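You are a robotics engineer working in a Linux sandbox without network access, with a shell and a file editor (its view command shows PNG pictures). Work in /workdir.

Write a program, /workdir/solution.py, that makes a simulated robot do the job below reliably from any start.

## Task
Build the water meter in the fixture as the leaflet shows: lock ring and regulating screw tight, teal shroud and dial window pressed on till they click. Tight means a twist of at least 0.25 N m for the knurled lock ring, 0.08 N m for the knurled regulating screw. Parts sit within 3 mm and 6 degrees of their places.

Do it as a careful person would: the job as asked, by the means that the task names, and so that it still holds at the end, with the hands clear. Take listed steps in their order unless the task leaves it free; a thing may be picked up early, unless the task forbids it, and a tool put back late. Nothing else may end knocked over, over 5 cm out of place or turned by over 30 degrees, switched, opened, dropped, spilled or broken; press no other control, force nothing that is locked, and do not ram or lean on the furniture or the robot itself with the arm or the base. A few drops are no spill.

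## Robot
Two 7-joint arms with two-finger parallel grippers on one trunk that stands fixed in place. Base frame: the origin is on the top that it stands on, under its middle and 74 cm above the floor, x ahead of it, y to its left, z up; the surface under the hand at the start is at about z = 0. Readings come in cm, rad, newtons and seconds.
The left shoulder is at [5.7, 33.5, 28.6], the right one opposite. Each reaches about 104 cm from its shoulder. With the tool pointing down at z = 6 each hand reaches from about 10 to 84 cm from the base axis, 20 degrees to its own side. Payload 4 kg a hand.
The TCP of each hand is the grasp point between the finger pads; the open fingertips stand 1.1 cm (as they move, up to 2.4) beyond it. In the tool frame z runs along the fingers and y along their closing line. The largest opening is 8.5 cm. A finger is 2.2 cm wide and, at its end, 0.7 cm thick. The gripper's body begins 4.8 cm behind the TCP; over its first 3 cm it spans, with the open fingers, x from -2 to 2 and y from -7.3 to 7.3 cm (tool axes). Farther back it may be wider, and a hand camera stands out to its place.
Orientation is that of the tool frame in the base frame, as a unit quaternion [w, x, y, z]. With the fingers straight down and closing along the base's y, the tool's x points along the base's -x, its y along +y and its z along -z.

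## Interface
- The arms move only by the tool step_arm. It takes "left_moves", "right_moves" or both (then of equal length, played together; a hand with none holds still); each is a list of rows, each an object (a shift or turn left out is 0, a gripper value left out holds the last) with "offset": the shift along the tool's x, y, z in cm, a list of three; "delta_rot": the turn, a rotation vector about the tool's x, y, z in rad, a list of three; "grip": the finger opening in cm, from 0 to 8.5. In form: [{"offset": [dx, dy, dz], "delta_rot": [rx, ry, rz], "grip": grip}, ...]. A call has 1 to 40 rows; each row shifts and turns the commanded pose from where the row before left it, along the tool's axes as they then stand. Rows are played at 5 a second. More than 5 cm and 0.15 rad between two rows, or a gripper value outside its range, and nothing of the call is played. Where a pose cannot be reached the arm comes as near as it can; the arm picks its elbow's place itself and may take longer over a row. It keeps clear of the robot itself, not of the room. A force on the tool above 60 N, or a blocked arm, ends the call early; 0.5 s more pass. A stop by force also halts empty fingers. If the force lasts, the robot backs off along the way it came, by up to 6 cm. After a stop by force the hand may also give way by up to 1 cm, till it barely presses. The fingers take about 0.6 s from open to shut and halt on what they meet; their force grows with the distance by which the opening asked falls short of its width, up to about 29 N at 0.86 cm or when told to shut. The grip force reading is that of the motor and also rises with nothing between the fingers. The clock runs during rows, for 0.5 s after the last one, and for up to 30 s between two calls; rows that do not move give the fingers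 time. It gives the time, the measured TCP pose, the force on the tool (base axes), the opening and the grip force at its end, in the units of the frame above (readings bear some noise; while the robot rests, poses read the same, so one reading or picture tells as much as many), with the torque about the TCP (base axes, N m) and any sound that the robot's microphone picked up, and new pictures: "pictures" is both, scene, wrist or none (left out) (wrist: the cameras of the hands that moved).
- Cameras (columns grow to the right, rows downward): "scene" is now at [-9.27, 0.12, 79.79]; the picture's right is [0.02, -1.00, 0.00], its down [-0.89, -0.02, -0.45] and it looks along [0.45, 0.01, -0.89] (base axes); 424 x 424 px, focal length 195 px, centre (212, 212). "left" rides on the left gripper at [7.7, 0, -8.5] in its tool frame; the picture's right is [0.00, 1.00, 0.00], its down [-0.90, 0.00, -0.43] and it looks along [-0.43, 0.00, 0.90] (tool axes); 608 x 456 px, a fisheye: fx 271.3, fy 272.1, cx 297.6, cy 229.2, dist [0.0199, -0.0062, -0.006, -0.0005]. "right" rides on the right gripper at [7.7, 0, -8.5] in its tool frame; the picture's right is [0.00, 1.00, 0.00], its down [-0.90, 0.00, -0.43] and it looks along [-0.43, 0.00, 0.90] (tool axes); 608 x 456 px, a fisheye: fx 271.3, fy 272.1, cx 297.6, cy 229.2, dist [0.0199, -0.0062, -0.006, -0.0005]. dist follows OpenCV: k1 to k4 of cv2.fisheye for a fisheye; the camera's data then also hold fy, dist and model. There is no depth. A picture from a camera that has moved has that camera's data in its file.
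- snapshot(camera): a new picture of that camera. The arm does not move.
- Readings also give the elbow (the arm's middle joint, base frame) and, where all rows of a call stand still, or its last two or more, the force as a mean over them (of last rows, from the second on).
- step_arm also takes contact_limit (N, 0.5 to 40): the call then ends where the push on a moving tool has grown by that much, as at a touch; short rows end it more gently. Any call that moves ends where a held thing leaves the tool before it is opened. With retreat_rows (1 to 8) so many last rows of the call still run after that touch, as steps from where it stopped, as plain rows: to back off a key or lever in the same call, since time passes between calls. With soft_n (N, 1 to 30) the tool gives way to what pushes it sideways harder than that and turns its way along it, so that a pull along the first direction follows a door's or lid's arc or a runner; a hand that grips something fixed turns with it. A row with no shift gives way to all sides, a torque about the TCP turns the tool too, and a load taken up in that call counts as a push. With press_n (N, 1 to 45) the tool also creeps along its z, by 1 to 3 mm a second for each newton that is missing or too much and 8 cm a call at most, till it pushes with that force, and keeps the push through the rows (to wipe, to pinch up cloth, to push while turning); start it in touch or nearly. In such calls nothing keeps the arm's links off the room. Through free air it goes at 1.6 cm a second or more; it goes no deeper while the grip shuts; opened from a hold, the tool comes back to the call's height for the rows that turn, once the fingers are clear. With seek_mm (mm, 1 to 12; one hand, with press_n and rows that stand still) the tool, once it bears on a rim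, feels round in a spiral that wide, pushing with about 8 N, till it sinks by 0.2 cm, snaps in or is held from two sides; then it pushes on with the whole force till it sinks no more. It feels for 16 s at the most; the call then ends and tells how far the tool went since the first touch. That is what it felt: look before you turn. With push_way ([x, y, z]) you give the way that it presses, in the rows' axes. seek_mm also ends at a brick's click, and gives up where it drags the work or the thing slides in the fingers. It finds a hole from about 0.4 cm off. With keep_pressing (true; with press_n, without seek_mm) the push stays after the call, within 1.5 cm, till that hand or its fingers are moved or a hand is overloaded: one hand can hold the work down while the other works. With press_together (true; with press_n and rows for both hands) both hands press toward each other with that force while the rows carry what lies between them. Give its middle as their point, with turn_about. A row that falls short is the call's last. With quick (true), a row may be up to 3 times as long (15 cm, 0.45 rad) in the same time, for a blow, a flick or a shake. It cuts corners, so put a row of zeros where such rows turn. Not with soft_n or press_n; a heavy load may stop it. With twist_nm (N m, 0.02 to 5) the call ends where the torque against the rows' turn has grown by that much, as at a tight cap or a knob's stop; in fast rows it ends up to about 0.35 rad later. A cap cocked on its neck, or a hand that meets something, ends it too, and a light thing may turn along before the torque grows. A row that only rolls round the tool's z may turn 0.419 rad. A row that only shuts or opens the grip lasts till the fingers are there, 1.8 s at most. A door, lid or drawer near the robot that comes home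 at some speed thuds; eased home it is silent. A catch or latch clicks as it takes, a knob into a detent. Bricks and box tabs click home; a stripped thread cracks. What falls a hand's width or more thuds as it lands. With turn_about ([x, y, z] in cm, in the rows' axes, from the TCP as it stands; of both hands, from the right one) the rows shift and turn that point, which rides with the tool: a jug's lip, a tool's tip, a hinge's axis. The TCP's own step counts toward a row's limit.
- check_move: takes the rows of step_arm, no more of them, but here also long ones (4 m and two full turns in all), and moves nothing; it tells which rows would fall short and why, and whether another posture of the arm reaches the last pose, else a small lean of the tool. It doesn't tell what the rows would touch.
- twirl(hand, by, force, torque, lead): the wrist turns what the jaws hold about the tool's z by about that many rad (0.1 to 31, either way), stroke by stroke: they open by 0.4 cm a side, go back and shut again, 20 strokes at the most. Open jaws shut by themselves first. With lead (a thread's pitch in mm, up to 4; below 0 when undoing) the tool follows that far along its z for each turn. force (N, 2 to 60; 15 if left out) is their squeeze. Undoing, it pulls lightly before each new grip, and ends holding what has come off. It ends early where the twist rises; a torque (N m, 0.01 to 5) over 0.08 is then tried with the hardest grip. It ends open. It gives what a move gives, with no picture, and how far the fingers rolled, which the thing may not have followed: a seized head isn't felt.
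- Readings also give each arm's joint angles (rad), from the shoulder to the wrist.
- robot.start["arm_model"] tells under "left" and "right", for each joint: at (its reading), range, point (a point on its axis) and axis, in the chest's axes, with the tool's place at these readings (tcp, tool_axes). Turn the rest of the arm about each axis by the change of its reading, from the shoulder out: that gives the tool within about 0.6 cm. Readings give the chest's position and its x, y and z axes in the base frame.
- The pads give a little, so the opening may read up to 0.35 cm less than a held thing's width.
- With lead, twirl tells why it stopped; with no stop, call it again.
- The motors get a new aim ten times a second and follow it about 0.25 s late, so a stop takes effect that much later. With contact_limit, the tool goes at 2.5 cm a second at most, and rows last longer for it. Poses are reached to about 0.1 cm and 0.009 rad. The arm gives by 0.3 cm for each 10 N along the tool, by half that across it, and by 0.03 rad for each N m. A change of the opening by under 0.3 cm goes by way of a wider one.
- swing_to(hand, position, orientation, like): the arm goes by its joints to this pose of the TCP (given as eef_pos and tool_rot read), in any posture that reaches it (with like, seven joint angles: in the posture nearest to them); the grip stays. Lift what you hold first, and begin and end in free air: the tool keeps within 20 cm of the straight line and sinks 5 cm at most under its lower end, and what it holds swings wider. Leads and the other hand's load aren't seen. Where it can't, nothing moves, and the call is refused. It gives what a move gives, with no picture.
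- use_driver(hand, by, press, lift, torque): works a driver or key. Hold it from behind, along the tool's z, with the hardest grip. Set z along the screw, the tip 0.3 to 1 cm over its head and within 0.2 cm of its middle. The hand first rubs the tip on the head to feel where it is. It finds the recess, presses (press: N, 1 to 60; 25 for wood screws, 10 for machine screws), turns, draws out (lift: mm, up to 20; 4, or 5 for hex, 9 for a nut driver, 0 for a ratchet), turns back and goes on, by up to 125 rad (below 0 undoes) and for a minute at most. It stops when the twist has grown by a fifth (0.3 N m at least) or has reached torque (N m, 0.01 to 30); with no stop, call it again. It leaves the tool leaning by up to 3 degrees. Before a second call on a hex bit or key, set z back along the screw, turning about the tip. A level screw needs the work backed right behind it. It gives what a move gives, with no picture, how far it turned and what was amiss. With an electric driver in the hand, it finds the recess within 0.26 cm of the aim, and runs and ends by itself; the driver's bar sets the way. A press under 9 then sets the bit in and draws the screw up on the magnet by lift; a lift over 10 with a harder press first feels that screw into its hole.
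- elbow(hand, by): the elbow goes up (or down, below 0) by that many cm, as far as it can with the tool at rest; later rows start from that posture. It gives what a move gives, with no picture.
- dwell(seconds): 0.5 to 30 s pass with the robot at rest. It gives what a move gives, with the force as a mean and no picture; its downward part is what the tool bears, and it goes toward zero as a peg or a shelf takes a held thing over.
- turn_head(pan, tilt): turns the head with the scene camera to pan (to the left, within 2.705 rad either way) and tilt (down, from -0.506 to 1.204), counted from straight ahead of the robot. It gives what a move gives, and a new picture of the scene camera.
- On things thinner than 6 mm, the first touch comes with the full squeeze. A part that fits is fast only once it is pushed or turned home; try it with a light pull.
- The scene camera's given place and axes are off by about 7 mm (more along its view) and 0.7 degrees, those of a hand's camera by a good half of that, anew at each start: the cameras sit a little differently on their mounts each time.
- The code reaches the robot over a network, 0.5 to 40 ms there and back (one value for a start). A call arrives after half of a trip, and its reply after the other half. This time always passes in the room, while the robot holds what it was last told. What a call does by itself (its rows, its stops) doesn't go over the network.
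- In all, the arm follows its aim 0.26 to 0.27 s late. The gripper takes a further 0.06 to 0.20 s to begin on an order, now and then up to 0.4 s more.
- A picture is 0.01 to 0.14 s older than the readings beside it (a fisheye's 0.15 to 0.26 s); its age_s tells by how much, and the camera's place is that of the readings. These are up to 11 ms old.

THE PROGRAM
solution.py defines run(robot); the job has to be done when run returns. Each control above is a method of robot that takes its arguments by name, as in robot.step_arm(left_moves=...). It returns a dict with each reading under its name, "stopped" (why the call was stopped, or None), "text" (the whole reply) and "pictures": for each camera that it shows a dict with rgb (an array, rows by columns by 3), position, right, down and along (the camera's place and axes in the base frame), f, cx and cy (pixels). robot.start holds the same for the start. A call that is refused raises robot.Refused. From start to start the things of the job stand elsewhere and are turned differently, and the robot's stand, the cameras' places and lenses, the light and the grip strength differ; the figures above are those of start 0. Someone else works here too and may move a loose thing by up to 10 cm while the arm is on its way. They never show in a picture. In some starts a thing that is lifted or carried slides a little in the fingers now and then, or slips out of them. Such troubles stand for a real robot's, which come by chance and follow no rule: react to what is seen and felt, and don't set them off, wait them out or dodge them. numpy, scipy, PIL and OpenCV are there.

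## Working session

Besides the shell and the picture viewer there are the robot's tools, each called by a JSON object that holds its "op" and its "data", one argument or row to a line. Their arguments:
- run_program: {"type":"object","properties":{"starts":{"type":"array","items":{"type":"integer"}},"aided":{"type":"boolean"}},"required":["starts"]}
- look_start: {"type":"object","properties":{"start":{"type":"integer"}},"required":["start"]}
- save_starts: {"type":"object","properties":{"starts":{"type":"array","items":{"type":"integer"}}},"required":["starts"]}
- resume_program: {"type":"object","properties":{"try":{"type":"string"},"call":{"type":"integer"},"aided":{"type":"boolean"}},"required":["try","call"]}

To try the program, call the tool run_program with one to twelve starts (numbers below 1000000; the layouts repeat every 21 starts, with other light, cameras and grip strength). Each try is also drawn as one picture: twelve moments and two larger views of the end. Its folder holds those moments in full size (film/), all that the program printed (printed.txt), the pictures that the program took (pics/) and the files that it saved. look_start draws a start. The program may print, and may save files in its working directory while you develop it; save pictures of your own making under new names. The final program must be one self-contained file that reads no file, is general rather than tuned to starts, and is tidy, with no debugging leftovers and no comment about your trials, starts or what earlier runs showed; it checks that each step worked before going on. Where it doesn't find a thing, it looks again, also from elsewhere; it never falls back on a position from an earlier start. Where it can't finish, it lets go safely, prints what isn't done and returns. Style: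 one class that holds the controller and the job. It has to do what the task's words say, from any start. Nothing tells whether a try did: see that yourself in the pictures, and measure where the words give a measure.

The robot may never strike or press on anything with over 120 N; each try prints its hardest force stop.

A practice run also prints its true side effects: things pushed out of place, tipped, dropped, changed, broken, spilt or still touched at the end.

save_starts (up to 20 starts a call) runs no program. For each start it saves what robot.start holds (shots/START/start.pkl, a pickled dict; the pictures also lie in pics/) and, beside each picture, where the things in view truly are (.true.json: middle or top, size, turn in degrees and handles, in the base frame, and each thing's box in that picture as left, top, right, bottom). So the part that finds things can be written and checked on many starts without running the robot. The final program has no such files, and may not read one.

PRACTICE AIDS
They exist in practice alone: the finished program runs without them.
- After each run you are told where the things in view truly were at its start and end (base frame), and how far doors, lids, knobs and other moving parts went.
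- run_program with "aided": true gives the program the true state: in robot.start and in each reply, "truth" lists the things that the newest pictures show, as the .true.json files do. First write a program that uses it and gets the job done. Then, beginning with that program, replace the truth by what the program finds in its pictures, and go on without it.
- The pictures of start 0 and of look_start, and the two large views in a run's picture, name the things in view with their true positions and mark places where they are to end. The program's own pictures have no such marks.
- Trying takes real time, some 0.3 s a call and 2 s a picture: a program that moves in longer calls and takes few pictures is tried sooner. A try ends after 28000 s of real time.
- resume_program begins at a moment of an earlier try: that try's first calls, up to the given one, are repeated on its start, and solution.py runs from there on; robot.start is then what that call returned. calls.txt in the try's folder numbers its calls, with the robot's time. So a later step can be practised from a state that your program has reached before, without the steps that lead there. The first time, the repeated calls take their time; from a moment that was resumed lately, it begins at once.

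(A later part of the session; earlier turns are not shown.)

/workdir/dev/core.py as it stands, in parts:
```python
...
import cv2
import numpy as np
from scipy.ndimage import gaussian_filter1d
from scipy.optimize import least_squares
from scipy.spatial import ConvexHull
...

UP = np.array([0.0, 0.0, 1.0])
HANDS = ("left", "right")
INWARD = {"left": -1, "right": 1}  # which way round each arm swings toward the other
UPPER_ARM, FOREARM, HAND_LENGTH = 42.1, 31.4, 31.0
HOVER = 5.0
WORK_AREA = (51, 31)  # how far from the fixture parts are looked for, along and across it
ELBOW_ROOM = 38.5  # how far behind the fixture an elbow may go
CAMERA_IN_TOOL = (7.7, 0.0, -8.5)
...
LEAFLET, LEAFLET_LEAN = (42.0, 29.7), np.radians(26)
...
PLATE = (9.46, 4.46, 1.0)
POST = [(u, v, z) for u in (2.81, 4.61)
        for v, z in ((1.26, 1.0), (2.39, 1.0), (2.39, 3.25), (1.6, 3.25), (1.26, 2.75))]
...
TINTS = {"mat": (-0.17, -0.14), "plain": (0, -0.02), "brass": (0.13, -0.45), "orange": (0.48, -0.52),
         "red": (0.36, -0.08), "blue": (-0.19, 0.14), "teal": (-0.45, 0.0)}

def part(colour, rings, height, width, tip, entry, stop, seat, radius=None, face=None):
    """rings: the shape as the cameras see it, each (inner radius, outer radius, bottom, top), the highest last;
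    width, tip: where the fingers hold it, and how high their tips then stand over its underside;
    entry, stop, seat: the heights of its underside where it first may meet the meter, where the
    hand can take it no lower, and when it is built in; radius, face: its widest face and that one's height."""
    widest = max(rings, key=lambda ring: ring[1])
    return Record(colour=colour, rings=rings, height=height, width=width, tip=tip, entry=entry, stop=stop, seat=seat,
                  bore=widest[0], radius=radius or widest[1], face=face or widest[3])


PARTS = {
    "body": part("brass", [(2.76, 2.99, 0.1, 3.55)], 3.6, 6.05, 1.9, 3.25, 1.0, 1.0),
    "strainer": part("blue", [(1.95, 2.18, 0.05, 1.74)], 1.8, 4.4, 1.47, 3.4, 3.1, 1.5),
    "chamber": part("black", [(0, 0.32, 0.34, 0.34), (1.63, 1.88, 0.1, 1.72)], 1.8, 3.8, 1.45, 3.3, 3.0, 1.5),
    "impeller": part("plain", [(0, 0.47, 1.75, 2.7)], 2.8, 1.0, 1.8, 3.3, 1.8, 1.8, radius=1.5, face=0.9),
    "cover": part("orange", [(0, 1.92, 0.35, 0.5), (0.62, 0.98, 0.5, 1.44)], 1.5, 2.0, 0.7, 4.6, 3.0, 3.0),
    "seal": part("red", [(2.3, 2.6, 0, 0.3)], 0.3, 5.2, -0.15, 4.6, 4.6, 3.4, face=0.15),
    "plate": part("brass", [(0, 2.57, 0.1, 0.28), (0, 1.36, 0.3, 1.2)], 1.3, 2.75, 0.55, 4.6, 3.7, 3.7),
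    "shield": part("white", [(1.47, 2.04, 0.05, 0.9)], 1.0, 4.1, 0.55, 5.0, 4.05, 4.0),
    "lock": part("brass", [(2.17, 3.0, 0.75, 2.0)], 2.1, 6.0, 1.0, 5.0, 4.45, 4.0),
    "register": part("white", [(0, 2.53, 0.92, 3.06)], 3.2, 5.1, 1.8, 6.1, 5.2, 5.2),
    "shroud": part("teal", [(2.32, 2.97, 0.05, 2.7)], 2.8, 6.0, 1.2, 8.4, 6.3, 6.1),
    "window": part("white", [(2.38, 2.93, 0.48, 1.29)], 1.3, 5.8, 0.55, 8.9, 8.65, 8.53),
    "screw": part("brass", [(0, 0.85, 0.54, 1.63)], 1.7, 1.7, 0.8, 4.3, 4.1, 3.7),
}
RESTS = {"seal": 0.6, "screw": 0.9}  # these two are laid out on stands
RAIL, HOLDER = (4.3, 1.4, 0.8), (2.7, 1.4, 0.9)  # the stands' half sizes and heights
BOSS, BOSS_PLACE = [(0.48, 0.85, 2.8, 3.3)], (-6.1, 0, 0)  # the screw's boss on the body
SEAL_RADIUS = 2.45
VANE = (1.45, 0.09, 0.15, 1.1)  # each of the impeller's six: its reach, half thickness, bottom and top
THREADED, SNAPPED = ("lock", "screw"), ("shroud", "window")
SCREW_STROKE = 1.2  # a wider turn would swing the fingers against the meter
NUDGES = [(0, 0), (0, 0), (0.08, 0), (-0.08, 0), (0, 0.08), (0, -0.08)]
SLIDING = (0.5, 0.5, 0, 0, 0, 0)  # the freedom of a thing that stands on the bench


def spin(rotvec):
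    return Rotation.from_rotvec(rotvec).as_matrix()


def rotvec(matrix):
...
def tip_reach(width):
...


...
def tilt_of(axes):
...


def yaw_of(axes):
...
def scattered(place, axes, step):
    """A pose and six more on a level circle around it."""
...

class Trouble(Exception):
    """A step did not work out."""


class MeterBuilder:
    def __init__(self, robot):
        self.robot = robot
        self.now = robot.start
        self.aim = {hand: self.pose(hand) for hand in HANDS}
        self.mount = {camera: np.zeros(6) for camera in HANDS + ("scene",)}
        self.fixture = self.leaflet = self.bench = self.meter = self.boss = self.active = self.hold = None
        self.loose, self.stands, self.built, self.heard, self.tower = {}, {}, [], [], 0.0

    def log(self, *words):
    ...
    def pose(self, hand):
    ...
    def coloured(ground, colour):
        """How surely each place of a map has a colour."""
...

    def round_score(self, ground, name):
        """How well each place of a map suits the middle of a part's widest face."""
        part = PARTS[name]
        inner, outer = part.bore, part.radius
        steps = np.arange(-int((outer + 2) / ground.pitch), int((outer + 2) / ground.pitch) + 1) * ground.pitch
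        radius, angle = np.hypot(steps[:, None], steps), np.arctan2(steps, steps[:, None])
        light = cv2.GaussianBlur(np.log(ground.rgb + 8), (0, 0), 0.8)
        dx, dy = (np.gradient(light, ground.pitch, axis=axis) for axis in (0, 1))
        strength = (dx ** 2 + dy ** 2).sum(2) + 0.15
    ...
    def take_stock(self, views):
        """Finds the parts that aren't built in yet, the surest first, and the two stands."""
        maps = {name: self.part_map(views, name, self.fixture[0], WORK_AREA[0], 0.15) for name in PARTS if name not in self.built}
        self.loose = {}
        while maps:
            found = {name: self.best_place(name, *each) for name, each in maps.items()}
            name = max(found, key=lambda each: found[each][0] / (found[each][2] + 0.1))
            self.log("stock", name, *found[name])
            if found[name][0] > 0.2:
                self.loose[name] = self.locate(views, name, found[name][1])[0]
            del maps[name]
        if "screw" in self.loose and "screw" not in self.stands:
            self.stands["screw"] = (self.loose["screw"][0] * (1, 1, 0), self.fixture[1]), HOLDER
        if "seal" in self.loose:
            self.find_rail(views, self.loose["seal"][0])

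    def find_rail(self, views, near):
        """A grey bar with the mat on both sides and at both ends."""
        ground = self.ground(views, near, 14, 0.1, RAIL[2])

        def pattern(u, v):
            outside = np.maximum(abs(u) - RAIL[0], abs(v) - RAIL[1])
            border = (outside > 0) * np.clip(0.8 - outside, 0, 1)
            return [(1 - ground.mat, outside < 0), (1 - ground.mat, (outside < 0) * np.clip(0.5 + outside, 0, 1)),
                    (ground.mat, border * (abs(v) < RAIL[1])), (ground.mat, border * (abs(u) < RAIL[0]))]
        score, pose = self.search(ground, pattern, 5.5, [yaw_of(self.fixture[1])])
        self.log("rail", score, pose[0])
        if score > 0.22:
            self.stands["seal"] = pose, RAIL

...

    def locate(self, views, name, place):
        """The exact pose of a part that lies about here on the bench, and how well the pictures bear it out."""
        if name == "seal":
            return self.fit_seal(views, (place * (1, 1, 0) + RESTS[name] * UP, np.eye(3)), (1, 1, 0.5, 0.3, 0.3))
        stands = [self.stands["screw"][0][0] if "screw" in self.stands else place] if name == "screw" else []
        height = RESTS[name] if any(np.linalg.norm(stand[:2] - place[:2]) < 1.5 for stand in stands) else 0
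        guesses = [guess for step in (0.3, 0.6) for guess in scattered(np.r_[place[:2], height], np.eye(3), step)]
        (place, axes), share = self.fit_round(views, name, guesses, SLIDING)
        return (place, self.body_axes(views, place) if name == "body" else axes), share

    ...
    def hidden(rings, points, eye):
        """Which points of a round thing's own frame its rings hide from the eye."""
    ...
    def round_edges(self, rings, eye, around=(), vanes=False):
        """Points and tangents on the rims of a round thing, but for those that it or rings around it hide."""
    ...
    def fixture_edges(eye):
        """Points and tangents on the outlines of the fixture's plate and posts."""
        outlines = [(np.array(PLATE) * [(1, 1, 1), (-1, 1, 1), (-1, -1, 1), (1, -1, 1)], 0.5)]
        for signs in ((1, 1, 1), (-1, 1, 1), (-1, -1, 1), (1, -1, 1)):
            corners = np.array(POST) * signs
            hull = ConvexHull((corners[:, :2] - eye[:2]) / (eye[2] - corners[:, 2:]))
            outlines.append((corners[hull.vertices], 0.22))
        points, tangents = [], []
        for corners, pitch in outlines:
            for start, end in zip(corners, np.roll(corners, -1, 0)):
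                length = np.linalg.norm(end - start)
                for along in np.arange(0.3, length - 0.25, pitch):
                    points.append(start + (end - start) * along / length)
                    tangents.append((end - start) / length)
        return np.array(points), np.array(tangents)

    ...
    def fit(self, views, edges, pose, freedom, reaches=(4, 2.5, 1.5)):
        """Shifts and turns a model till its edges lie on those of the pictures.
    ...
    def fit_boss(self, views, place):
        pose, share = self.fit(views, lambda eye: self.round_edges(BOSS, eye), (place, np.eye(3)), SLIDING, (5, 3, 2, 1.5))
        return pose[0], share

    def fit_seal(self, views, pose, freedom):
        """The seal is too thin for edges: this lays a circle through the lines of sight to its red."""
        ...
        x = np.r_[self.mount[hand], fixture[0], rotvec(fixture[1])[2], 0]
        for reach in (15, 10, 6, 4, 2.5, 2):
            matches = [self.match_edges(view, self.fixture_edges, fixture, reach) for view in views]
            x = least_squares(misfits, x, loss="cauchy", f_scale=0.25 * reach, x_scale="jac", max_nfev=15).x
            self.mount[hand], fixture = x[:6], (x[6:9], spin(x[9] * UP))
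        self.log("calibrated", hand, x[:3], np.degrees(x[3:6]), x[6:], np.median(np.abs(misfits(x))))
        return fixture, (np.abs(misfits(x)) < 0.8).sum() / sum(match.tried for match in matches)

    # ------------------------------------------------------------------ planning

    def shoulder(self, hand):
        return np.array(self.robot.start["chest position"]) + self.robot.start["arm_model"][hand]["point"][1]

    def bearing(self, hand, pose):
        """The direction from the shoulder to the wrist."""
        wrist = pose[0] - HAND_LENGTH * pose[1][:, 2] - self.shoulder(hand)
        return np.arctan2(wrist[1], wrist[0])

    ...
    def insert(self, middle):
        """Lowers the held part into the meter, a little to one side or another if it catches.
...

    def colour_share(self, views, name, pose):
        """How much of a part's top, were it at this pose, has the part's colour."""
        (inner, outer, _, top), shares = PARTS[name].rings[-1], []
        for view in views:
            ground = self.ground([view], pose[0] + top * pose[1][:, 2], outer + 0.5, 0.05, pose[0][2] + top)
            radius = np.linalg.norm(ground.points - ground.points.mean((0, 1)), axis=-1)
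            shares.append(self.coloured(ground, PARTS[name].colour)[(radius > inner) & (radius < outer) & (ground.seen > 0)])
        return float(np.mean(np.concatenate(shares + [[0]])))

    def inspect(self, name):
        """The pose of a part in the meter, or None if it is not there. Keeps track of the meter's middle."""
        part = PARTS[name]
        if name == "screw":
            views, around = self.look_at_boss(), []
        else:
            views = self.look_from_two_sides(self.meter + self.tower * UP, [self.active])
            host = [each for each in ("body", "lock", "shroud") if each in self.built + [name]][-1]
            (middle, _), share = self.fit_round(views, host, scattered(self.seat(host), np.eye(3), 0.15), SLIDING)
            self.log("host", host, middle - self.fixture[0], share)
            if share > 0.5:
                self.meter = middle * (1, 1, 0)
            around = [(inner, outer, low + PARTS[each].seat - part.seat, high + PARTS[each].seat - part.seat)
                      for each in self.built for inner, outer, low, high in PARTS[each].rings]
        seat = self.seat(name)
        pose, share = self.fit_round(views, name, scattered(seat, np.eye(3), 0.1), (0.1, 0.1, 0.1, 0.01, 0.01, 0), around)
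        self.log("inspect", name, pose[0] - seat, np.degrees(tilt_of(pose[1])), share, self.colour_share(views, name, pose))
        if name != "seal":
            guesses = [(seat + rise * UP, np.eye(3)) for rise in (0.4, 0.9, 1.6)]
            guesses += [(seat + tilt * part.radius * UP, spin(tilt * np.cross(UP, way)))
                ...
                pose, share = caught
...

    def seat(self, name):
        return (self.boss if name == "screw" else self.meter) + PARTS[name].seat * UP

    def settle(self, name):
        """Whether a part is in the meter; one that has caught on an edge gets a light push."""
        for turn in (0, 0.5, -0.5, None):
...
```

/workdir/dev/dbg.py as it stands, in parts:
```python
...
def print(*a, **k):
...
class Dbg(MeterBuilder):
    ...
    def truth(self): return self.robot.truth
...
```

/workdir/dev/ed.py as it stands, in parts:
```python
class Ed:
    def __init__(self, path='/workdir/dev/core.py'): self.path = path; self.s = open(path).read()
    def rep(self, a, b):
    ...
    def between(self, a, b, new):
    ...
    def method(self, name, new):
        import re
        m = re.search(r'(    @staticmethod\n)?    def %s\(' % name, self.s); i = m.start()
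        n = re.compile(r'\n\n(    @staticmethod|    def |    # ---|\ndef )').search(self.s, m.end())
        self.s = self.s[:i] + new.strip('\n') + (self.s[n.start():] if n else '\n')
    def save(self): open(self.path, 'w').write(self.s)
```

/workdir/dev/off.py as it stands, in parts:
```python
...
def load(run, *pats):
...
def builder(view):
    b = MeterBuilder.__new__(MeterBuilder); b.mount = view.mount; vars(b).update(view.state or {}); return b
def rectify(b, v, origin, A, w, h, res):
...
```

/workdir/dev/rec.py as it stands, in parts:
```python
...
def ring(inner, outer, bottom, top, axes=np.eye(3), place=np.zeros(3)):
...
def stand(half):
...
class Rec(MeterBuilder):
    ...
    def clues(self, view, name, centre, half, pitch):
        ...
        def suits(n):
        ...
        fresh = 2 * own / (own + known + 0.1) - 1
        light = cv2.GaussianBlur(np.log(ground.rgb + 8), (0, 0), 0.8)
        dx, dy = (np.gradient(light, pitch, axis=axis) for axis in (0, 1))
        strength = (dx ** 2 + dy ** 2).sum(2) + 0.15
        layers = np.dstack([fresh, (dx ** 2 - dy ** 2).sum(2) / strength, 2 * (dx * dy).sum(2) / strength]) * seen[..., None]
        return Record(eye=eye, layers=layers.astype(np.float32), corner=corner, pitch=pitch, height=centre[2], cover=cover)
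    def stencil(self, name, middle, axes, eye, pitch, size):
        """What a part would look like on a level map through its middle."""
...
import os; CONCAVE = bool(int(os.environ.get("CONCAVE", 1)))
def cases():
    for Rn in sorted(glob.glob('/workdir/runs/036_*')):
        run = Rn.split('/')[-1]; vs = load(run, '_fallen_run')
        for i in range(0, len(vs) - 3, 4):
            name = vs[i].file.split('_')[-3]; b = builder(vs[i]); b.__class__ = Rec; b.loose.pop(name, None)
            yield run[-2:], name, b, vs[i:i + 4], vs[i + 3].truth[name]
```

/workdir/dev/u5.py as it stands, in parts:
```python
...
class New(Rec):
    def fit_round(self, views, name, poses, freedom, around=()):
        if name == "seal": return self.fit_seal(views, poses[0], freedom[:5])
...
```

```bash
cd /workdir/dev; cat > /tmp/e1.py <<'E'
import sys; sys.path.insert(0,'/workdir/dev')
from ed import Ed
e=Ed()
e.rep("import re\nfrom types","import re\nfrom functools import lru_cache\nfrom types")
e.rep("import numpy as np\nfrom scipy.ndimage","import numpy as np\nfrom scipy import fft\nfrom scipy.ndimage")
e.rep('UP = np.array([0.0, 0.0, 1.0])\n','UP, ORIGIN, LEVEL = np.array([0.0, 0.0, 1.0]), np.zeros(3), np.eye(3)\n')
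e.rep("HOVER = 5.0\n","HOVER, LIFT = 5.0, 2.5\n")
e.between("def part(colour","def spin(",'''def part(colour, rings, height, width, tip, entry, stop, seat, radius=None, face=None):
    """rings: its shape, each (inner radius, outer radius, bottom, top), the highest last;
    width, tip: where the fingers hold it, and how high their tips then stand over its underside;
    entry, stop, seat: the heights of its underside where it first may meet the meter, where the
    hand can take it no lower, and when it is built in; radius, face: its widest face and that one's height."""
    widest = max(rings[::-1], key=lambda each: each[1])
    return Record(colour=colour, rings=rings, height=height, width=width, tip=tip, entry=entry, stop=stop, seat=seat,
                  bore=widest[0], radius=radius or widest[1], face=face or widest[3])


PARTS = {
    "body": part("brass", [(0, 2.99, 0.1, 0.5), (2.27, 2.99, 0.5, 2.4), (2.76, 2.99, 2.4, 3.55)],
                 3.6, 6.05, 1.9, 3.25, 1.0, 1.0),
    "strainer": part("blue", [(1.95, 2.18, 0.05, 1.74)],
                     1.8, 4.4, 1.47, 3.4, 3.1, 1.5),
    "chamber": part("black", [(0, 1.88, 0.1, 0.28), (0, 0.32, 0.28, 0.34), (1.63, 1.88, 0.28, 1.72)],
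                    1.8, 3.8, 1.45, 3.3, 3.0, 1.5),
    "impeller": part("plain", [(0, 0.4, 0.05, 1.75), (0, 0.47, 1.75, 2.7)],
                     2.8, 1.0, 1.8, 3.3, 1.8, 1.8, radius=1.5, face=0.9),
    "cover": part("orange", [(0, 1.6, 0.05, 0.35), (0, 1.92, 0.35, 0.5), (0.62, 0.98, 0.5, 1.44)],
                  1.5, 2.0, 0.7, 4.6, 3.0, 3.0),
    "seal": part("red", [(2.3, 2.6, 0, 0.3)],
                 0.3, 5.2, -0.15, 4.6, 4.6, 3.4, face=0.15),
    "plate": part("brass", [(1.15, 2.57, 0.1, 0.28), (1.15, 1.36, 0.28, 1.05), (0, 1.36, 1.05, 1.2)],
                  1.3, 2.75, 0.55, 4.6, 3.7, 3.7),
    "shield": part("white", [(1.47, 2.04, 0.05, 0.9)],
                   1.0, 4.1, 0.55, 5.0, 4.05, 4.0),
    "lock": part("brass", [(2.17, 2.65, 0.05, 0.75), (2.17, 3.0, 0.75, 2.0)],
                 2.1, 6.0, 1.0, 5.0, 4.45, 4.0),
    "register": part("white", [(0, 2.0, 0.05, 0.92), (0, 2.53, 0.92, 3.06)],
                     3.2, 5.1, 1.8, 6.1, 5.2, 5.2),
    "shroud": part("teal", [(2.65, 2.97, 0.05, 2.35), (2.32, 2.97, 2.35, 2.7)],
                   2.8, 6.0, 1.2, 8.4, 6.3, 6.1),
    "window": part("white", [(2.26, 2.28, 0.05, 0.48), (2.38, 2.93, 0.48, 1.29)],
                   1.3, 5.8, 0.55, 8.9, 8.65, 8.53),
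    "screw": part("brass", [(0, 0.38, 0.05, 0.54), (0, 0.85, 0.54, 1.63)],
                  1.7, 1.7, 0.8, 4.3, 4.1, 3.7),
}
RESTS = {"seal": 0.6, "screw": 0.9}  # these two are laid out on a rail and in a holder
RAIL, HOLDER = (4.3, 1.4, 0.8), (2.7, 1.4, 0.9)  # their half sizes and heights
BOSS_PLACE = np.array([-6.1, 0, 0])  # the screw's boss on the body
SEAL_RADIUS = 2.45
THREADED, SNAPPED, EITHER_WAY_UP = ("lock", "screw"), ("shroud", "window"), ("strainer", "seal", "shield")
SCREW_STROKE = 1.2  # a wider turn would swing the fingers against the meter
NUDGES = [(0, 0, 0), (0, 0, 0.02), (0, 0, -0.02), (0.08, 0, 0), (-0.08, 0, 0), (0, 0.08, 0.04), (0, -0.08, -0.04)]

# How far a first guess may be off in its three shifts and three turns.
SLIDING, SEATED, TUMBLED = (0.5, 0.5, 0, 0, 0, 0), (0.1, 0.1, 0.1, 0.01, 0.01, 0), (0.3, 0.3, 0.3, 0.2, 0.2, 0.2)


''')
e.rep("class Trouble(",'''def ring(inner, outer, bottom, top, place=ORIGIN, axes=LEVEL):
    return Record(round=True, place=place, axes=axes, low=np.array([inner or -outer, bottom]), high=np.array([outer, top]))


def block(x, y, top, bottom=0.0, place=ORIGIN, axes=LEVEL):
    return Record(round=False, place=np.array(place), axes=axes, low=np.array([-x, -y, bottom]), high=np.array([x, y, top]))


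# A shape is a list of rings and blocks.
SHAPES = {name: [ring(*each) for each in PARTS[name].rings] for name in PARTS}
SHAPES.update(cup=list(SHAPES["body"]), boss=[ring(0.48, 0.85, 2.8, 3.3)], rail=[block(*RAIL)], holder=[block(*HOLDER)],
              fixture=[block(*PLATE)] + [block(0.9, 0.56, 3.25, 1.0, (u, v, 0)) for u in (-3.71, 3.71) for v in (-1.82, 1.82)])
SHAPES["body"] += [ring(0, 1.2, 2.9, 8.5, 2 * UP, spin([0, side * np.pi / 2, 0])) for side in (-1, 1)]
SHAPES["body"] += [ring(0.48, 0.85, 2.8, 3.3, BOSS_PLACE)]
SHAPES["impeller"] += [block(1.45, 0.09, 1.1, 0.15, axes=spin(turn * np.pi / 3 * UP)) for turn in range(3)]


def placed(shape, place, axes):
    return [Record(**{**vars(piece), "place": place + axes @ piece.place, "axes": axes @ piece.axes}) for piece in shape]


def distance(shape, points):
    """How far points lie outside a shape; below 0 they are inside it."""
    least = np.full(points.shape[:-1], np.inf)
    for piece in shape:
        local = (points - piece.place) @ piece.axes
        if piece.round:
            local = np.stack([np.hypot(local[..., 0], local[..., 1]), local[..., 2]], -1)
        beyond = np.maximum(piece.low - local, local - piece.high)
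        least = np.minimum(least, np.sqrt((np.maximum(beyond, 0) ** 2).sum(-1)) + np.minimum(beyond.max(-1), 0))
    return least


def circle(count):
    angles = np.linspace(0, 2 * np.pi, int(count), endpoint=False)
    return np.c_[np.cos(angles), np.sin(angles), 0 * angles]


@lru_cache(None)
def skin(name, step=0.2):
    """Points all over a shape's surface."""
    found = []
    for piece in SHAPES[name]:
        steps = [np.linspace(low, high, int((high - low) / step) + 2) for low, high in zip(piece.low, piece.high)]
        grid = np.stack(np.meshgrid(*steps), -1).reshape(-1, len(steps))
        grid = grid[((grid == piece.low) | (grid == piece.high)).any(1)]
        if piece.round:
            grid = np.vstack([radius * circle(7 * radius / step + 1) + height * UP for radius, height in grid if radius >= 0])
        found.append(grid @ piece.axes.T + piece.place)
    return np.vstack(found)


@lru_cache(None)
def corners(name):
    """Points and tangents along a shape's outward edges."""
    points, tangents = [], []
    for piece in SHAPES[name]:
        lines = []
        for radius, height in ((r, z) for r in (piece.low[0], piece.high[0]) for z in (piece.low[-1], piece.high[-1])):
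            if piece.round and radius > 0:
                ways = circle(20 + 20 * radius)
                lines.append((radius * ways + height * UP, np.cross(UP, ways)))
            elif not piece.round:
                spoke = np.linspace(0.5, 0.93, 5)[:, None] * (radius, 0, 0) + height * UP
                lines += [(spoke + (0, y, 0), np.tile(LEVEL[0], (5, 1))) for y in (piece.low[1], piece.high[1])]
        for local, along in lines:
            at, across, up = local @ piece.axes.T + piece.place, np.cross(along, UP) @ piece.axes.T, piece.axes[:, 2]
            inside = sum(distance(SHAPES[name], at + 0.03 * (a * across + b * up)) < 0 for a in (-1, 1) for b in (-1, 1))
            points.append(at[inside == 1])
            tangents.append(along[inside == 1] @ piece.axes.T)
    return np.vstack(points), np.vstack(tangents)


def outline(name, eye, around=()):
    """Points and tangents on the edges and flanks of a shape, but for those that it or things around it hide."""
    points, tangents = ([each] for each in corners(name))
    for piece in (piece for piece in SHAPES[name] if piece.round):
        (x, y, z), (radius, top) = (eye - piece.place) @ piece.axes, piece.high
        heights = np.arange(piece.low[1] + 0.1, top - 0.05, 0.25 / max(np.sin(np.arctan2(np.hypot(x, y), z)), 0.2))
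        for side in (-1, 1):
            angle = np.arctan2(y, x) + side * np.arccos(radius / max(np.hypot(x, y), radius))
            points.append(((radius * np.cos(angle), radius * np.sin(angle), 0) + heights[:, None] * UP) @ piece.axes.T + piece.place)
            tangents.append(np.tile(piece.axes[:, 2], (len(heights), 1)))
    points, tangents = np.vstack(points), np.vstack(tangents)
    ways = (eye - points) / np.linalg.norm(eye - points, axis=1, keepdims=True)
    sights = points[:, None] + (0.08 + np.arange(0.2, 2.8, 0.1)[:, None] ** 2) * ways[:, None]
    free = distance([*SHAPES[name], *around], sights).min(1) > -0.01
    return points[free], tangents[free]


def attitudes(name, step):
    """The ways a part may lie, about a step apart."""
    if name == "body":
        return [spin(yaw * UP) @ spin([0, pitch, 0]) @ spin([roll, 0, 0]) for yaw in np.arange(0, np.pi, 0.6 * step)
                for pitch in ((0, -0.2, 0.2) if step < 0.4 else (0,))
                for roll in np.radians((0, -20, 20, -50, 50, -90, 90, 180))]
    tilts = np.linspace(0, np.pi, 2 * int(np.pi / 2 / step) + 1)
    return [spin(tilt * way) @ spin((np.arctan2(way[1], way[0]) + turn) * UP)
            for tilt in (tilts[tilts < 1.6] if name in EITHER_WAY_UP else tilts)
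            for way in circle(2 * np.pi * np.sin(tilt) / step + 1)
            for turn in ((0, np.pi / 6) if name == "impeller" else (0,))]


def hand_balls(opening):
    """The hand as balls in the tool's frame: their middles and their radii."""
    gap, tip = opening / 2, tip_reach(opening)
    balls = np.array([(x, side * y, z, radius) for side in (-1, 1) for x, y, z, radius in (
        *((x, gap + y, tip - 0.1, 0.12) for x in (-1, 0, 1) for y in (0.1, 0.6)),
        (-0.75, gap + 0.35, tip - 0.5, 0.4), (0.75, gap + 0.35, tip - 0.5, 0.4),
        (-0.45, gap + 0.75, tip - 1.3, 0.7), (0.45, gap + 0.75, tip - 1.3, 0.7),
        (0, gap + 1.0, tip - 3.0, 1.2), (0, gap + 1.3, tip - 5.0, 1.8), (0, 5.2, -6.5, 2.2), (0, 1.5, -6.8, 2.4))]
        + [(0, 0, -z, 4.8) for z in range(10, 34, 4)] + [(*CAMERA_IN_TOOL, 3.2)])
    return balls[:, :3], balls[:, 3]


def flattened(points, eye, height):
    """Where the lines of sight through points meet a level plane."""
    return eye[:2] + (points - eye)[..., :2] * (eye[2] - height) / (eye[2] - points[..., 2:])


def splat(cells, size, weights=None):
    """A square image that sums up what falls into each of its cells."""
    cells = np.round(cells).astype(int)
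    inside = ((cells >= 0) & (cells < size)).all(1)
    sums = np.bincount(cells[inside] @ (size, 1), None if weights is None else weights[inside], size * size)
    return sums.reshape(size, size).astype(np.float32)


def widened(mask, cells):
    return cv2.dilate(np.minimum(mask, 1), np.ones((2 * int(cells) + 1,) * 2))


class Trouble(''')
e.rep("        self.loose, self.stands, self.built, self.heard, self.tower = {}, {}, [], [], 0.0","        self.loose, self.stands, self.built, self.heard, self.tower = {}, {}, [], [], 0.0")
e.rep('''        if "screw" in self.loose and "screw" not in self.stands:
            self.stands["screw"] = (self.loose["screw"][0] * (1, 1, 0), self.fixture[1]), HOLDER
''','''        if "screw" in self.loose:
            self.stands["holder"] = self.loose["screw"][0] * (1, 1, 0), self.fixture[1]
''')
e.rep('self.stands["seal"] = pose, RAIL','self.stands["rail"] = pose')
e.rep('''        stands = [self.stands["screw"][0][0] if "screw" in self.stands else place] if name == "screw" else []
        height = RESTS[name] if any(np.linalg.norm(stand[:2] - place[:2]) < 1.5 for stand in stands) else 0
        guesses = [guess for step in (0.3, 0.6) for guess in scattered(np.r_[place[:2], height], np.eye(3), step)]
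''','''        guesses = [guess for step in (0.3, 0.6) for guess in scattered(self.footing(name, place), LEVEL, step)]
''')
e.rep('''    def locate(self''','''    def footing(self, name, place):
        """Where a part's underside is if it stands about here on the bench."""
        in_holder = name == "screw" and np.linalg.norm((self.stands.get("holder", [place])[0] - place)[:2]) < 1.5
        return np.r_[place[:2], RESTS[name] if in_holder else 0]

    def locate(self''')
e.between("    @staticmethod\n    def hidden(","    @staticmethod\n    def fixture_edges","")
e.rep("    @staticmethod\n    def fixture_edges(eye):","    @staticmethod\n    def fixture_edges(eye):")
e.rep('''            corners = np.array(POST) * signs
            hull = ConvexHull((corners[:, :2] - eye[:2]) / (eye[2] - corners[:, 2:]))
            outlines.append((corners[hull.vertices], 0.22))
        points, tangents = [], []
        for corners, pitch in outlines:
            for start, end in zip(corners, np.roll(corners, -1, 0)):''','''            post = np.array(POST) * signs
            outlines.append((post[ConvexHull(flattened(post, eye, 0)).vertices], 0.22))
        points, tangents = [], []
        for polygon, pitch in outlines:
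            for start, end in zip(polygon, np.roll(polygon, -1, 0)):''')
e.method("fit_round",'''
    def fit_round(self, views, name, poses, freedom):
        """The best fit of an upright part from several first guesses, since one rim is easily taken for the next."""
        if name == "seal":
            return self.fit_seal(views, poses[0], freedom[:5])
        if name == "impeller":
            poses = [(place, axes @ spin(turn * np.pi / 12 * UP)) for place, axes in poses for turn in range(4)]
            freedom = (*freedom[:5], 0.2)
        fits = [self.fit(views, lambda eye: outline("cup" if name == "body" else name, eye), pose, freedom) for pose in poses]
        return max(fits, key=lambda each: each[1])
''')
e.rep("self.fit(views, lambda eye: self.round_edges(BOSS, eye), (place, np.eye(3))",'self.fit(views, lambda eye: outline("boss", eye), (place, LEVEL)')
e.rep("    # ------------------------------------------------------------------ planning\n",'''    # ------------------------------------------------------------------ finding a part however it lies

    def things(self, *ignore):
        """The poses of all that is known to be on the bench."""
        known = {"fixture": self.fixture, **self.stands, **self.loose}
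        known.update({name: (self.seat(name), self.fixture[1]) for name in self.built})
        return {name: pose for name, pose in known.items() if pose is not None and name not in ignore}

    def surroundings(self, *ignore):
        """The same as one shape, with the mat."""
        mat = [] if "mat" in ignore else [block(200, 200, 0, -50)]
        return mat + [piece for name, pose in self.things(*ignore).items() for piece in placed(SHAPES[name], *pose)]

    def clues(self, view, name, centre, half, pitch):
        """A level map of one view: where a part's colour is that no known thing explains, and how the edges run."""
        ground, eye = self.ground([view], centre, half, pitch, centre[2]), self.eye(view)[0]
        shares, corner = {colour: self.coloured(ground, colour) for colour in TINTS}, ground.points[0, 0, :2]

        def suits(thing):
            colour = PARTS[thing].colour if thing in PARTS else None
            return shares[colour] + 0.35 * shares["plain"] if colour in shares and colour != "plain" else shares["plain"]

        known = shares["mat"]
        for thing, (place, axes) in self.things(name).items():
            covered = splat((flattened(skin(thing) @ axes.T + place, eye, centre[2]) - corner) / pitch, len(known))
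            known = np.maximum(known, widened(covered, 0.25 / pitch) * suits(thing))
        u, v = np.moveaxis((flattened(ground.points, eye, 0) - self.leaflet[0][:2]) @ self.leaflet[1][:2, :2], -1, 0)
        seen = ground.seen * ((abs(u) > LEAFLET[0] / 2 + 1) | (v < -0.3))
        layers = np.dstack([2 * suits(name) / (suits(name) + known + 0.1) - 1, *self.grain(ground)]) * seen[..., None]
        return Record(eye=eye, layers=layers.astype(np.float32), corner=corner, pitch=pitch, height=centre[2])

    @staticmethod
    def clues_about(clues, middle, size):
        """The maps of all views on one square about a point, level with it."""
        layers = []
        for clue in clues:
            scale = (clue.eye[2] - clue.height) / (clue.eye[2] - middle[2])
            first = flattened(middle - size // 2 * clue.pitch * (1 - UP), clue.eye, clue.height)
            row, column = (first - clue.corner) / clue.pitch
            layers.append(cv2.warpAffine(clue.layers, np.array([[scale, 0, column], [0, scale, row]]), (size, size),
                                         flags=cv2.INTER_LINEAR | cv2.WARP_INVERSE_MAP))
        return np.dstack(layers)

    @staticmethod
    def stencil(clues, name, middle, axes, size):
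        """What those maps would show of a part with its middle at that point."""
        place, layers = middle - PARTS[name].height / 2 * axes[:, 2], []

        def cells(points):
            return (flattened(points @ axes.T + place, clue.eye, middle[2]) - middle[:2]) / clue.pitch + size // 2

        for clue in clues:
            inside = widened(splat(cells(skin(name, 0.8 * clue.pitch)), size), 0)
            around = widened(inside, 0.45 / clue.pitch) - inside
            points, tangents = outline(name, (clue.eye - place) @ axes)
            ways = (cells(points + 0.01 * tangents) - cells(points)) @ (1, 1j)
            grain = -ways ** 2 / (np.abs(ways) + 1e-9) / np.abs(ways).sum()
            layers += [0.4 * (inside / inside.sum() - around / around.sum()),
                       splat(cells(points), size, grain.real), splat(cells(points), size, grain.imag)]
        return np.dstack(layers) / len(clues)

    def rummage(self, clues, name, centre, half, step):
        """Tries a part in all attitudes wherever it could rest near a point; gives (score, middle, axes), the best first."""
        part, pitch = PARTS[name], clues[0].pitch
        points = skin(name) - part.height / 2 * UP
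        reach = np.linalg.norm(points, axis=1).max()
        size = fft.next_fast_len(int(2 * (half + reach + 0.6) / pitch), True)
        steps = (np.arange(size) - size // 2) * pitch
        places = np.stack(np.broadcast_arrays(centre[0] + steps[:, None], centre[1] + steps, 0), -1)
        low, support = np.where(np.hypot(steps[:, None], steps) < half, 0.0, np.inf), np.zeros((size, size))
        for thing, (place, axes) in self.things(name).items():
            top, apart = (skin(thing) @ axes[2]).max() + place[2], np.linalg.norm((places - place)[..., :2], axis=-1)
            tops = skin(thing, 0.4) @ axes.T + place
            support = np.maximum(support, top * widened(splat((tops - places[0, 0])[:, :2] / pitch, size), reach / pitch))
            if thing in PARTS:
                low = np.maximum(low, (apart < PARTS[thing].radius - 0.5) * (
                    min(top, part.seat + part.height / 2 - 0.4) if thing in self.built else top))
        heights = np.arange(0.15, support[low < np.inf].max() + reach + 0.3, step)
        maps = np.array([self.clues_about(clues, np.r_[centre[:2], height], size) for height in heights])
        maps, found = fft.rfft2(maps.transpose(0, 3, 1, 2)), []
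        for axes in attitudes(name, step):
            stencil = fft.ifftshift(self.stencil(clues, name, centre, axes, size).transpose(2, 0, 1), (1, 2))
            score = fft.irfft2(np.einsum("hcij,cij->hij", maps, fft.rfft2(stencil).conj()), (size, size))
            rest, levels = -(points @ axes[2]).min(), heights[:, None, None]
            score *= (levels > np.maximum(low, rest) - 0.35) & (levels < support + rest + 0.35)
            level, row, column = np.unravel_index(score.argmax(), score.shape)
            found.append((float(score.max()), places[row, column] + heights[level] * UP, axes))
        return sorted(found, key=lambda each: -each[0])

    def hunches(self, views, name, centre):
        """The places in wide views that look the most like a part."""
        pitch = {"body": 0.25, "impeller": 0.12, "screw": 0.12}.get(name, 0.15)
        centre, places = np.r_[centre[:2], 1.5], []
        clues = [self.clues(view, name, centre, 32, pitch) for view in views]
        tiles = [centre + (x, y, 0) for x in (-12, 0, 12) for y in (-12, 0, 12)]
        found = [each for tile in tiles for each in self.rummage(clues, name, tile, 8.5, 0.5)]
        for score, middle, _ in sorted(found, key=lambda each: -each[0]):
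            if score > 0.25 and all(np.linalg.norm((middle - place)[:2]) > 3 for place in places):
                self.log("hunch", name, score, middle)
                places.append(middle)
            if len(places) == 3:
                break
        return places

    def colour_share(self, views, name, pose):
        """How much of what shows of a part, were it at this pose, has the part's colour."""
        (inner, outer, _, top), shares = PARTS[name].rings[-1], []
        for view in views:
            ground = self.ground([view], pose[0] + top * pose[1][:, 2], outer + 0.5, 0.05, pose[0][2] + top)
            radius = np.linalg.norm(ground.points - ground.points.mean((0, 1)), axis=-1)
            shares.append(self.coloured(ground, PARTS[name].colour)[(radius > inner) & (radius < outer) & (ground.seen > 0)])
        return float(np.mean(np.concatenate(shares + [[0]])))

    def recognise(self, views, name, near):
        """How a part lies in close views of a place: its pose, and how well that is borne out."""
        part, half = PARTS[name], PARTS[name].height / 2
        pitch = {"body": 0.2, "impeller": 0.06, "screw": 0.06}.get(name, 0.1)
        clues = [self.clues(view, name, near, 130 * pitch, pitch) for view in views]
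        found = self.rummage(clues, name, near, 2.5, 0.3)
        _, middle, axes = found[0]
        guesses = [(each, turned) for _, each, turned in found[:8]]
        sides = [LEVEL] if name in EITHER_WAY_UP else [LEVEL, np.diag([1.0, -1.0, -1.0])]
        guesses += [(middle + shift * axes[:, 2], axes @ side) for side in sides for shift in (-0.6, -0.3, 0, 0.3, 0.6)]
        if name == "body":
            guesses += [(each, turned @ spin(np.pi * UP)) for each, turned in guesses]
        guesses = [((each - half * turned[:, 2], turned), TUMBLED, 1 + 0.2 * turned[2, 2]) for each, turned in guesses]
        yaws = {"body": [yaw_of(axes), yaw_of(axes) + np.pi], "impeller": np.arange(4) * np.pi / 12}.get(name, [0])
        for place, freedom in ((self.footing(name, middle), SLIDING), (self.seat(name), SEATED)):
            if np.linalg.norm((place - near)[:2]) < 3:
                guesses += [((each, spin(yaw * UP)), (*freedom[:5], 0.2), 1.6)
                            for yaw in yaws for each, _ in scattered(place, LEVEL, 0.12)[::2]]
        nearby = [piece for piece in self.surroundings(name) if distance([piece], near) < 12]
        fits = []
        for (place, axes), freedom, likelihood in guesses:
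            around = placed([each for each in nearby[1:] if distance([each], place) < 6], -place @ axes, axes.T)
            (place, axes), share = self.fit(views, lambda eye: outline(name, eye, around), (place, axes), freedom)
            count = np.mean([len(outline(name, (clue.eye - place) @ axes, around)[0]) for clue in clues])
            middle = place + half * axes[:, 2]
            look = (self.clues_about(clues, middle, 128) * self.stencil(clues, name, middle, axes, 128)).sum()
            gap = distance(nearby, skin(name) @ axes.T + place).min()
            rests = 0.2 + 0.8 * np.exp(-(max(abs(gap) - 0.15, 0) / 0.3) ** 2)
            fits.append(Record(pose=(place, axes), share=share, count=count, look=look, gap=gap, likelihood=likelihood, freedom=freedom,
                               merit=(share - 0.3) * count * max(look, 0.01) * rests * likelihood))
        self.fits = fits
        return max(fits, key=lambda each: each.merit)

    # ------------------------------------------------------------------ planning
''')
e.rep('''        light = cv2.GaussianBlur(np.log(ground.rgb + 8), (0, 0), 0.8)
        dx, dy = (np.gradient(light, ground.pitch, axis=axis) for axis in (0, 1))
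        strength = (dx ** 2 + dy ** 2).sum(2) + 0.15
        ways = (dx ** 2 - dy ** 2).sum(2) / strength, 2 * (dx * dy).sum(2) / strength
        colour = self.coloured(ground, part.colour)
''','''        ways, colour = self.grain(ground), self.coloured(ground, part.colour)
''')
e.rep('''    def round_score(''','''    @staticmethod
    def grain(ground):
        """The cosine and sine of twice the direction across a map's edges; near 0 where there are none."""
        light = cv2.GaussianBlur(np.log(ground.rgb + 8), (0, 0), 0.8)
        dx, dy = (np.gradient(light, ground.pitch, axis=axis) for axis in (0, 1))
        strength = (dx ** 2 + dy ** 2).sum(2) + 0.15
        return (dx ** 2 - dy ** 2).sum(2) / strength, 2 * (dx * dy).sum(2) / strength

    def round_score(''')
e.method("seat",'''
    def seat(self, name):
        boss = self.meter + self.fixture[1] @ BOSS_PLACE if self.boss is None else self.boss
        return (boss if name == "screw" else self.meter) + PARTS[name].seat * UP
''')
i=e.s.rindex("    def colour_share("); j=e.s.index("    def inspect(",i); e.s=e.s[:i]+e.s[j:]
e.save()
E
python /tmp/e1.py; python - <<'E'
import re
s=open('/workdir/dev/off.py').read()
s=s.replace("vars(b).update(view.state or {}); return b","vars(b).update(view.state or {}); b.loose = dict(b.loose); b.stands = {dict(seal='rail', screw='holder').get(k, k): (v[0] if k in ('seal', 'screw') else v) for k, v in b.stands.items()}; return b")
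s+='''
def cases():
    for Rn in sorted(glob.glob('/workdir/runs/036_*')):
        run = Rn.split('/')[-1]; vs = load(run, '_fallen_run')
        for i in range(0, len(vs) - 3, 4):
            name = vs[i].file.split('_')[-3]; b = builder(vs[i]); b.loose.pop(name, None)
            yield run[-2:], name, b, vs[i:i + 4], vs[i + 3].truth[name]
'''
open('/workdir/dev/off.py','w').write(s)
E
cat > u6.py <<'E'
from off import *
import time
rng=np.random.default_rng(0); out={}
def rec(b,views,name,near,t,key):
    t0=time.time(); f=b.recognise(views,name,near); c=np.array(t['centre'])
    out[key]=(t,[dict(vars(x),err=np.linalg.norm(x.pose[0]+PARTS[name].height/2*x.pose[1][:,2]-c),tilt=np.degrees(tilt_of(x.pose[1]))) for x in b.fits],b.colour_share(views,name,f.pose),time.time()-t0)
if sys.argv[2]=='fall':
  for k,(run,name,b,vs,t) in enumerate(cases()):
    if k%2!=int(sys.argv[1]): continue
    near=np.array(t['centre'])+rng.normal(0,.5,3); near[2]=max(near[2],1)
    rec(b,vs[1:],name,near,t,('fall',run,name))
if sys.argv[2]=='seat':
  for run in ['035_start45','035_start46','035_start50','035_start53','035_start56','035_start57'][int(sys.argv[1])::2]:
    for name in PARTS:
        vs=load(run,name+'_inspect') or load(run,name+'_look_at_boss')
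        vs=vs[-2:]; b=builder(vs[-1]); b.loose.pop(name,None)
        rec(b,vs,name,b.seat(name)+PARTS[name].height/2*UP,vs[-1].truth[name],('seat',run[-2:],name))
pickle.dump(out,open(f'/tmp/u6_{sys.argv[2]}{sys.argv[1]}.pkl','wb'))
E
cat > u7.py <<'E'
import pickle,numpy as np,glob,sys
A={}
for f in glob.glob('/tmp/u6_%s*.pkl'%sys.argv[1]): A.update(pickle.load(open(f,'rb')))
def s(x): return 'm %.0f sh %.2f n %d look %.2f gap %.2f err %.2f tilt %.0f%s'%(x['merit'],x['share'],x['count'],x['look'],x['gap'],x['err'],x['tilt'],'*' if x['likelihood']>1.5 else '')
for k,(t,fits,col,dt) in sorted(A.items(),key=lambda k:k[0][2]):
    best=max(fits,key=lambda x:x['merit']); tt=t['tilt']
    if k[2] in('seal','shield','strainer'): tt=min(tt,180-tt)
    good=lambda x:abs(x['tilt']-tt)<(3 if tt==0 else 8) and x['err']<0.35
    other=[x for x in fits if good(x)!=good(best)]; o=max(other,key=lambda x:x['merit']) if other else None
    if not good(best) or o and o['merit']>0.75*best['merit'] or best['share']<0.6 or len(sys.argv)>2:
        print(*k[1:],t['tilt'],'OK ' if good(best) else 'BAD',s(best),'col %.2f'%col,'|',s(o) if o else '','%.0fs'%dt)
print(len(A),np.mean([v[3] for v in A.values()]))
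E
export OMP_NUM_THREADS=1 OPENBLAS_NUM_THREADS=1; (timeout 570 python u6.py 0 fall &  timeout 570 python u6.py 1 fall; wait); python u7.py fall
```

```text
46 body 22 BAD m 150 sh 0.55 n 457 look 1.11 gap -0.17 err 0.35 tilt 22 col 0.68 | m 98 sh 0.48 n 456 look 1.04 gap -0.19 err 0.33 tilt 22 25s
44 impeller 117 OK  m 27 sh 0.55 n 149 look 0.84 gap 0.03 err 0.12 tilt 119 col 0.69 | m 8 sh 0.40 n 136 look 0.54 gap 0.05 err 1.64 tilt 66 7s
46 impeller 117 OK  m 41 sh 0.61 n 151 look 0.99 gap -0.01 err 0.16 tilt 120 col 0.24 | m 31 sh 0.54 n 150 look 0.90 gap 0.01 err 0.20 tilt 109 7s
46 plate 180 OK  m 75 sh 0.75 n 147 look 1.40 gap -0.08 err 0.13 tilt 179 col 0.95 | m 63 sh 0.59 n 149 look 1.20 gap -0.10 err 0.82 tilt 1 4s
22 screw 44 BAD m 5 sh 0.48 n 71 look 0.42 gap -0.29 err 2.81 tilt 104 col 0.51 |  3s
44 screw 180 OK  m 42 sh 0.79 n 89 look 1.22 gap -0.05 err 0.13 tilt 177 col 0.31 | m 37 sh 0.96 n 59 look 1.48 gap -0.43 err 0.53 tilt 1 2s
48 screw 68 BAD m 6 sh 0.48 n 79 look 0.44 gap 0.29 err 3.05 tilt 68 col 0.43 |  3s
51 screw 0 OK  m 34 sh 0.78 n 60 look 0.73 gap -0.03 err 0.05 tilt 0* col 0.96 | m 27 sh 0.79 n 60 look 0.75 gap -0.01 err 0.08 tilt 4 3s
57 screw 180 OK  m 41 sh 0.79 n 89 look 1.17 gap 0.04 err 0.07 tilt 178 col 0.30 | m 34 sh 0.94 n 59 look 1.48 gap -0.45 err 0.54 tilt 0 2s
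48 seal 57 OK  m 23 sh 0.53 n 160 look 1.00 gap -0.42 err 0.10 tilt 54 col 0.19 | m 5 sh 0.35 n 161 look 0.54 gap -0.16 err 0.39 tilt 55 4s
48 shield 90 OK  m 40 sh 0.56 n 154 look 0.98 gap -0.03 err 0.06 tilt 90 col 0.21 | m 7 sh 0.36 n 151 look 0.73 gap 0.12 err 0.53 tilt 74 2s
63 4.9106552714393255
```

```bash
cd /workdir/dev; python - <<'E'
from ed import Ed
e=Ed()
e.rep("rests = 0.2 + 0.8 * np.exp(-(max(abs(gap) - 0.15, 0) / 0.3) ** 2)","rests = 0.2 + 0.8 * np.exp(-(max(abs(gap) - 0.15, 0) / 0.2) ** 2)")
e.rep("for place, freedom in ((self.footing(name, middle), SLIDING), (self.seat(name), SEATED)):","for place, freedom, likelihood in ((self.footing(name, middle), SLIDING, 1.35), (self.seat(name), SEATED, 1.7)):")
e.rep("(*freedom[:5], 0.2), 1.6)","(*freedom[:5], 0.2), likelihood)")
e.save()
E
cat >> u6.py <<'E'
if sys.argv[2]=='neg':
  # the part is absent: look for the next part in the views of the last one
  names=list(PARTS)
  for run in ['035_start45','035_start46','035_start50','035_start53','035_start56','035_start57'][int(sys.argv[1])::2]:
    for prev,name in zip(names,names[1:]):
        vs=load(run,prev+'_inspect')[-2:] if name!='screw' else load(run,'screw_look_at_boss')[:2]
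        b=builder(vs[-1]); b.loose.pop(name,None); b.built=names[:names.index(name)]
        rec(b,vs,name,b.seat(name)+PARTS[name].height/2*UP,vs[-1].truth[name],('neg',run[-2:],name))
  pickle.dump(out,open(f'/tmp/u6_{sys.argv[2]}{sys.argv[1]}.pkl','wb'))
E
export OMP_NUM_THREADS=1 OPENBLAS_NUM_THREADS=1; (timeout 570 python u6.py 0 seat &  timeout 570 python u6.py 1 seat; wait); python u7.py seat
```

```text
46 body 0 OK  m 165 sh 0.51 n 442 look 1.03 gap -0.03 err 0.10 tilt 0* col 0.96 | m 42 sh 0.54 n 243 look 1.02 gap -0.24 err 0.13 tilt 176 19s
53 body 0 OK  m 141 sh 0.51 n 452 look 0.90 gap -0.17 err 0.09 tilt 0* col 0.89 | m 61 sh 0.59 n 247 look 1.08 gap -0.04 err 0.10 tilt 179 19s
57 body 0 OK  m 157 sh 0.53 n 444 look 0.90 gap -0.15 err 0.07 tilt 1* col 0.94 | m 68 sh 0.65 n 233 look 1.05 gap -0.02 err 0.08 tilt 180 20s
45 body 0 OK  m 134 sh 0.51 n 443 look 0.87 gap -0.18 err 0.02 tilt 0* col 0.95 | m 63 sh 0.61 n 241 look 1.07 gap -0.04 err 0.05 tilt 179 19s
50 body 0 OK  m 112 sh 0.48 n 442 look 0.89 gap -0.21 err 0.07 tilt 0* col 0.93 | m 39 sh 0.44 n 426 look 0.91 gap -0.32 err 0.24 tilt 4 20s
56 body 0 OK  m 182 sh 0.54 n 447 look 1.01 gap -0.11 err 0.18 tilt 1* col 0.97 | m 58 sh 0.60 n 233 look 1.05 gap 0.01 err 0.05 tilt 179 19s
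50 chamber 0 OK  m 66 sh 0.58 n 143 look 0.96 gap -0.01 err 0.04 tilt 0* col 0.50 | m 17 sh 0.61 n 72 look 0.95 gap -0.11 err 0.64 tilt 164 3s
57 cover 0 OK  m 60 sh 0.64 n 163 look 1.37 gap -0.36 err 0.10 tilt 0* col 0.98 | m 49 sh 0.67 n 162 look 1.31 gap -0.34 err 0.18 tilt 6 4s
50 plate 0 OK  m 52 sh 0.65 n 135 look 0.64 gap 0.02 err 0.13 tilt 1* col 0.99 | m 40 sh 0.71 n 121 look 0.67 gap -0.09 err 0.16 tilt 3 5s
57 screw 0 BAD m 12 sh 0.72 n 59 look 0.56 gap -0.28 err 0.25 tilt 9 col 0.98 | m 11 sh 0.73 n 60 look 0.48 gap -0.35 err 0.08 tilt 0* 3s
50 screw 0 BAD m 9 sh 0.68 n 60 look 0.58 gap -0.33 err 0.22 tilt 9 col 0.98 | m 7 sh 0.67 n 60 look 0.51 gap -0.40 err 0.06 tilt 0* 4s
46 seal 0 OK  m 91 sh 0.58 n 188 look 1.02 gap 0.06 err 0.09 tilt 0* col 0.32 | m 26 sh 0.55 n 141 look 1.04 gap -0.32 err 0.26 tilt 16 3s
57 seal 0 OK  m 91 sh 0.57 n 190 look 1.03 gap 0.13 err 0.21 tilt 0* col 0.37 | m 37 sh 0.47 n 212 look 0.86 gap 0.09 err 0.45 tilt 9 4s
78 6.179868037884052
```

```bash
cd /workdir/dev; export OMP_NUM_THREADS=1 OPENBLAS_NUM_THREADS=1; (timeout 570 python u6.py 0 neg &  timeout 570 python u6.py 1 neg; wait); cat > u8.py <<'E'
import pickle,numpy as np,glob,collections
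R=collections.defaultdict(lambda:collections.defaultdict(list))
for f in glob.glob('/tmp/u6_*.pkl'):
    for k,(t,fits,col,dt) in pickle.load(open(f,'rb')).items():
        b=max(fits,key=lambda x:x['merit']); R[k[2]][k[0]].append((b['share'],b['look'],col,b['gap'],b['merit'],b['likelihood']))
for n in R:
    print(n)
    for kind in ('fall','seat'):
        if R[n][kind]: r=np.array(R[n][kind]); print('   ',kind,'min share %.2f look %.2f col %.2f |gap|max %.2f merit %.0f'%(*r[:,:3].min(0),abs(r[:,3]).max(),r[:,4].min()))
    print('    neg',*['[%.2f %.2f %.2f %.1f %.0f%s]'%(*x[:5],'*'*(x[5]>1.5)) for x in R[n]['neg']])
E
python u8.py
```

```text
strainer
    fall min share 0.89 look 1.42 col 0.94 |gap|max 0.05 merit 250
    seat min share 0.73 look 1.21 col 0.58 |gap|max 0.07 merit 146Traceback (most recent call last):
  File "/workdir/dev/u8.py", line 10, in <module>
    print('    neg',*['[%.2f %.2f %.2f %.1f %.0f%s]'%(*x[:5],'*'*(x[5]>1.5)) for x in R[n]['neg']])
                                                             ~~~^^~~~~~~~~~
TypeError: can't multiply sequence by non-int of type 'numpy.bool'
```

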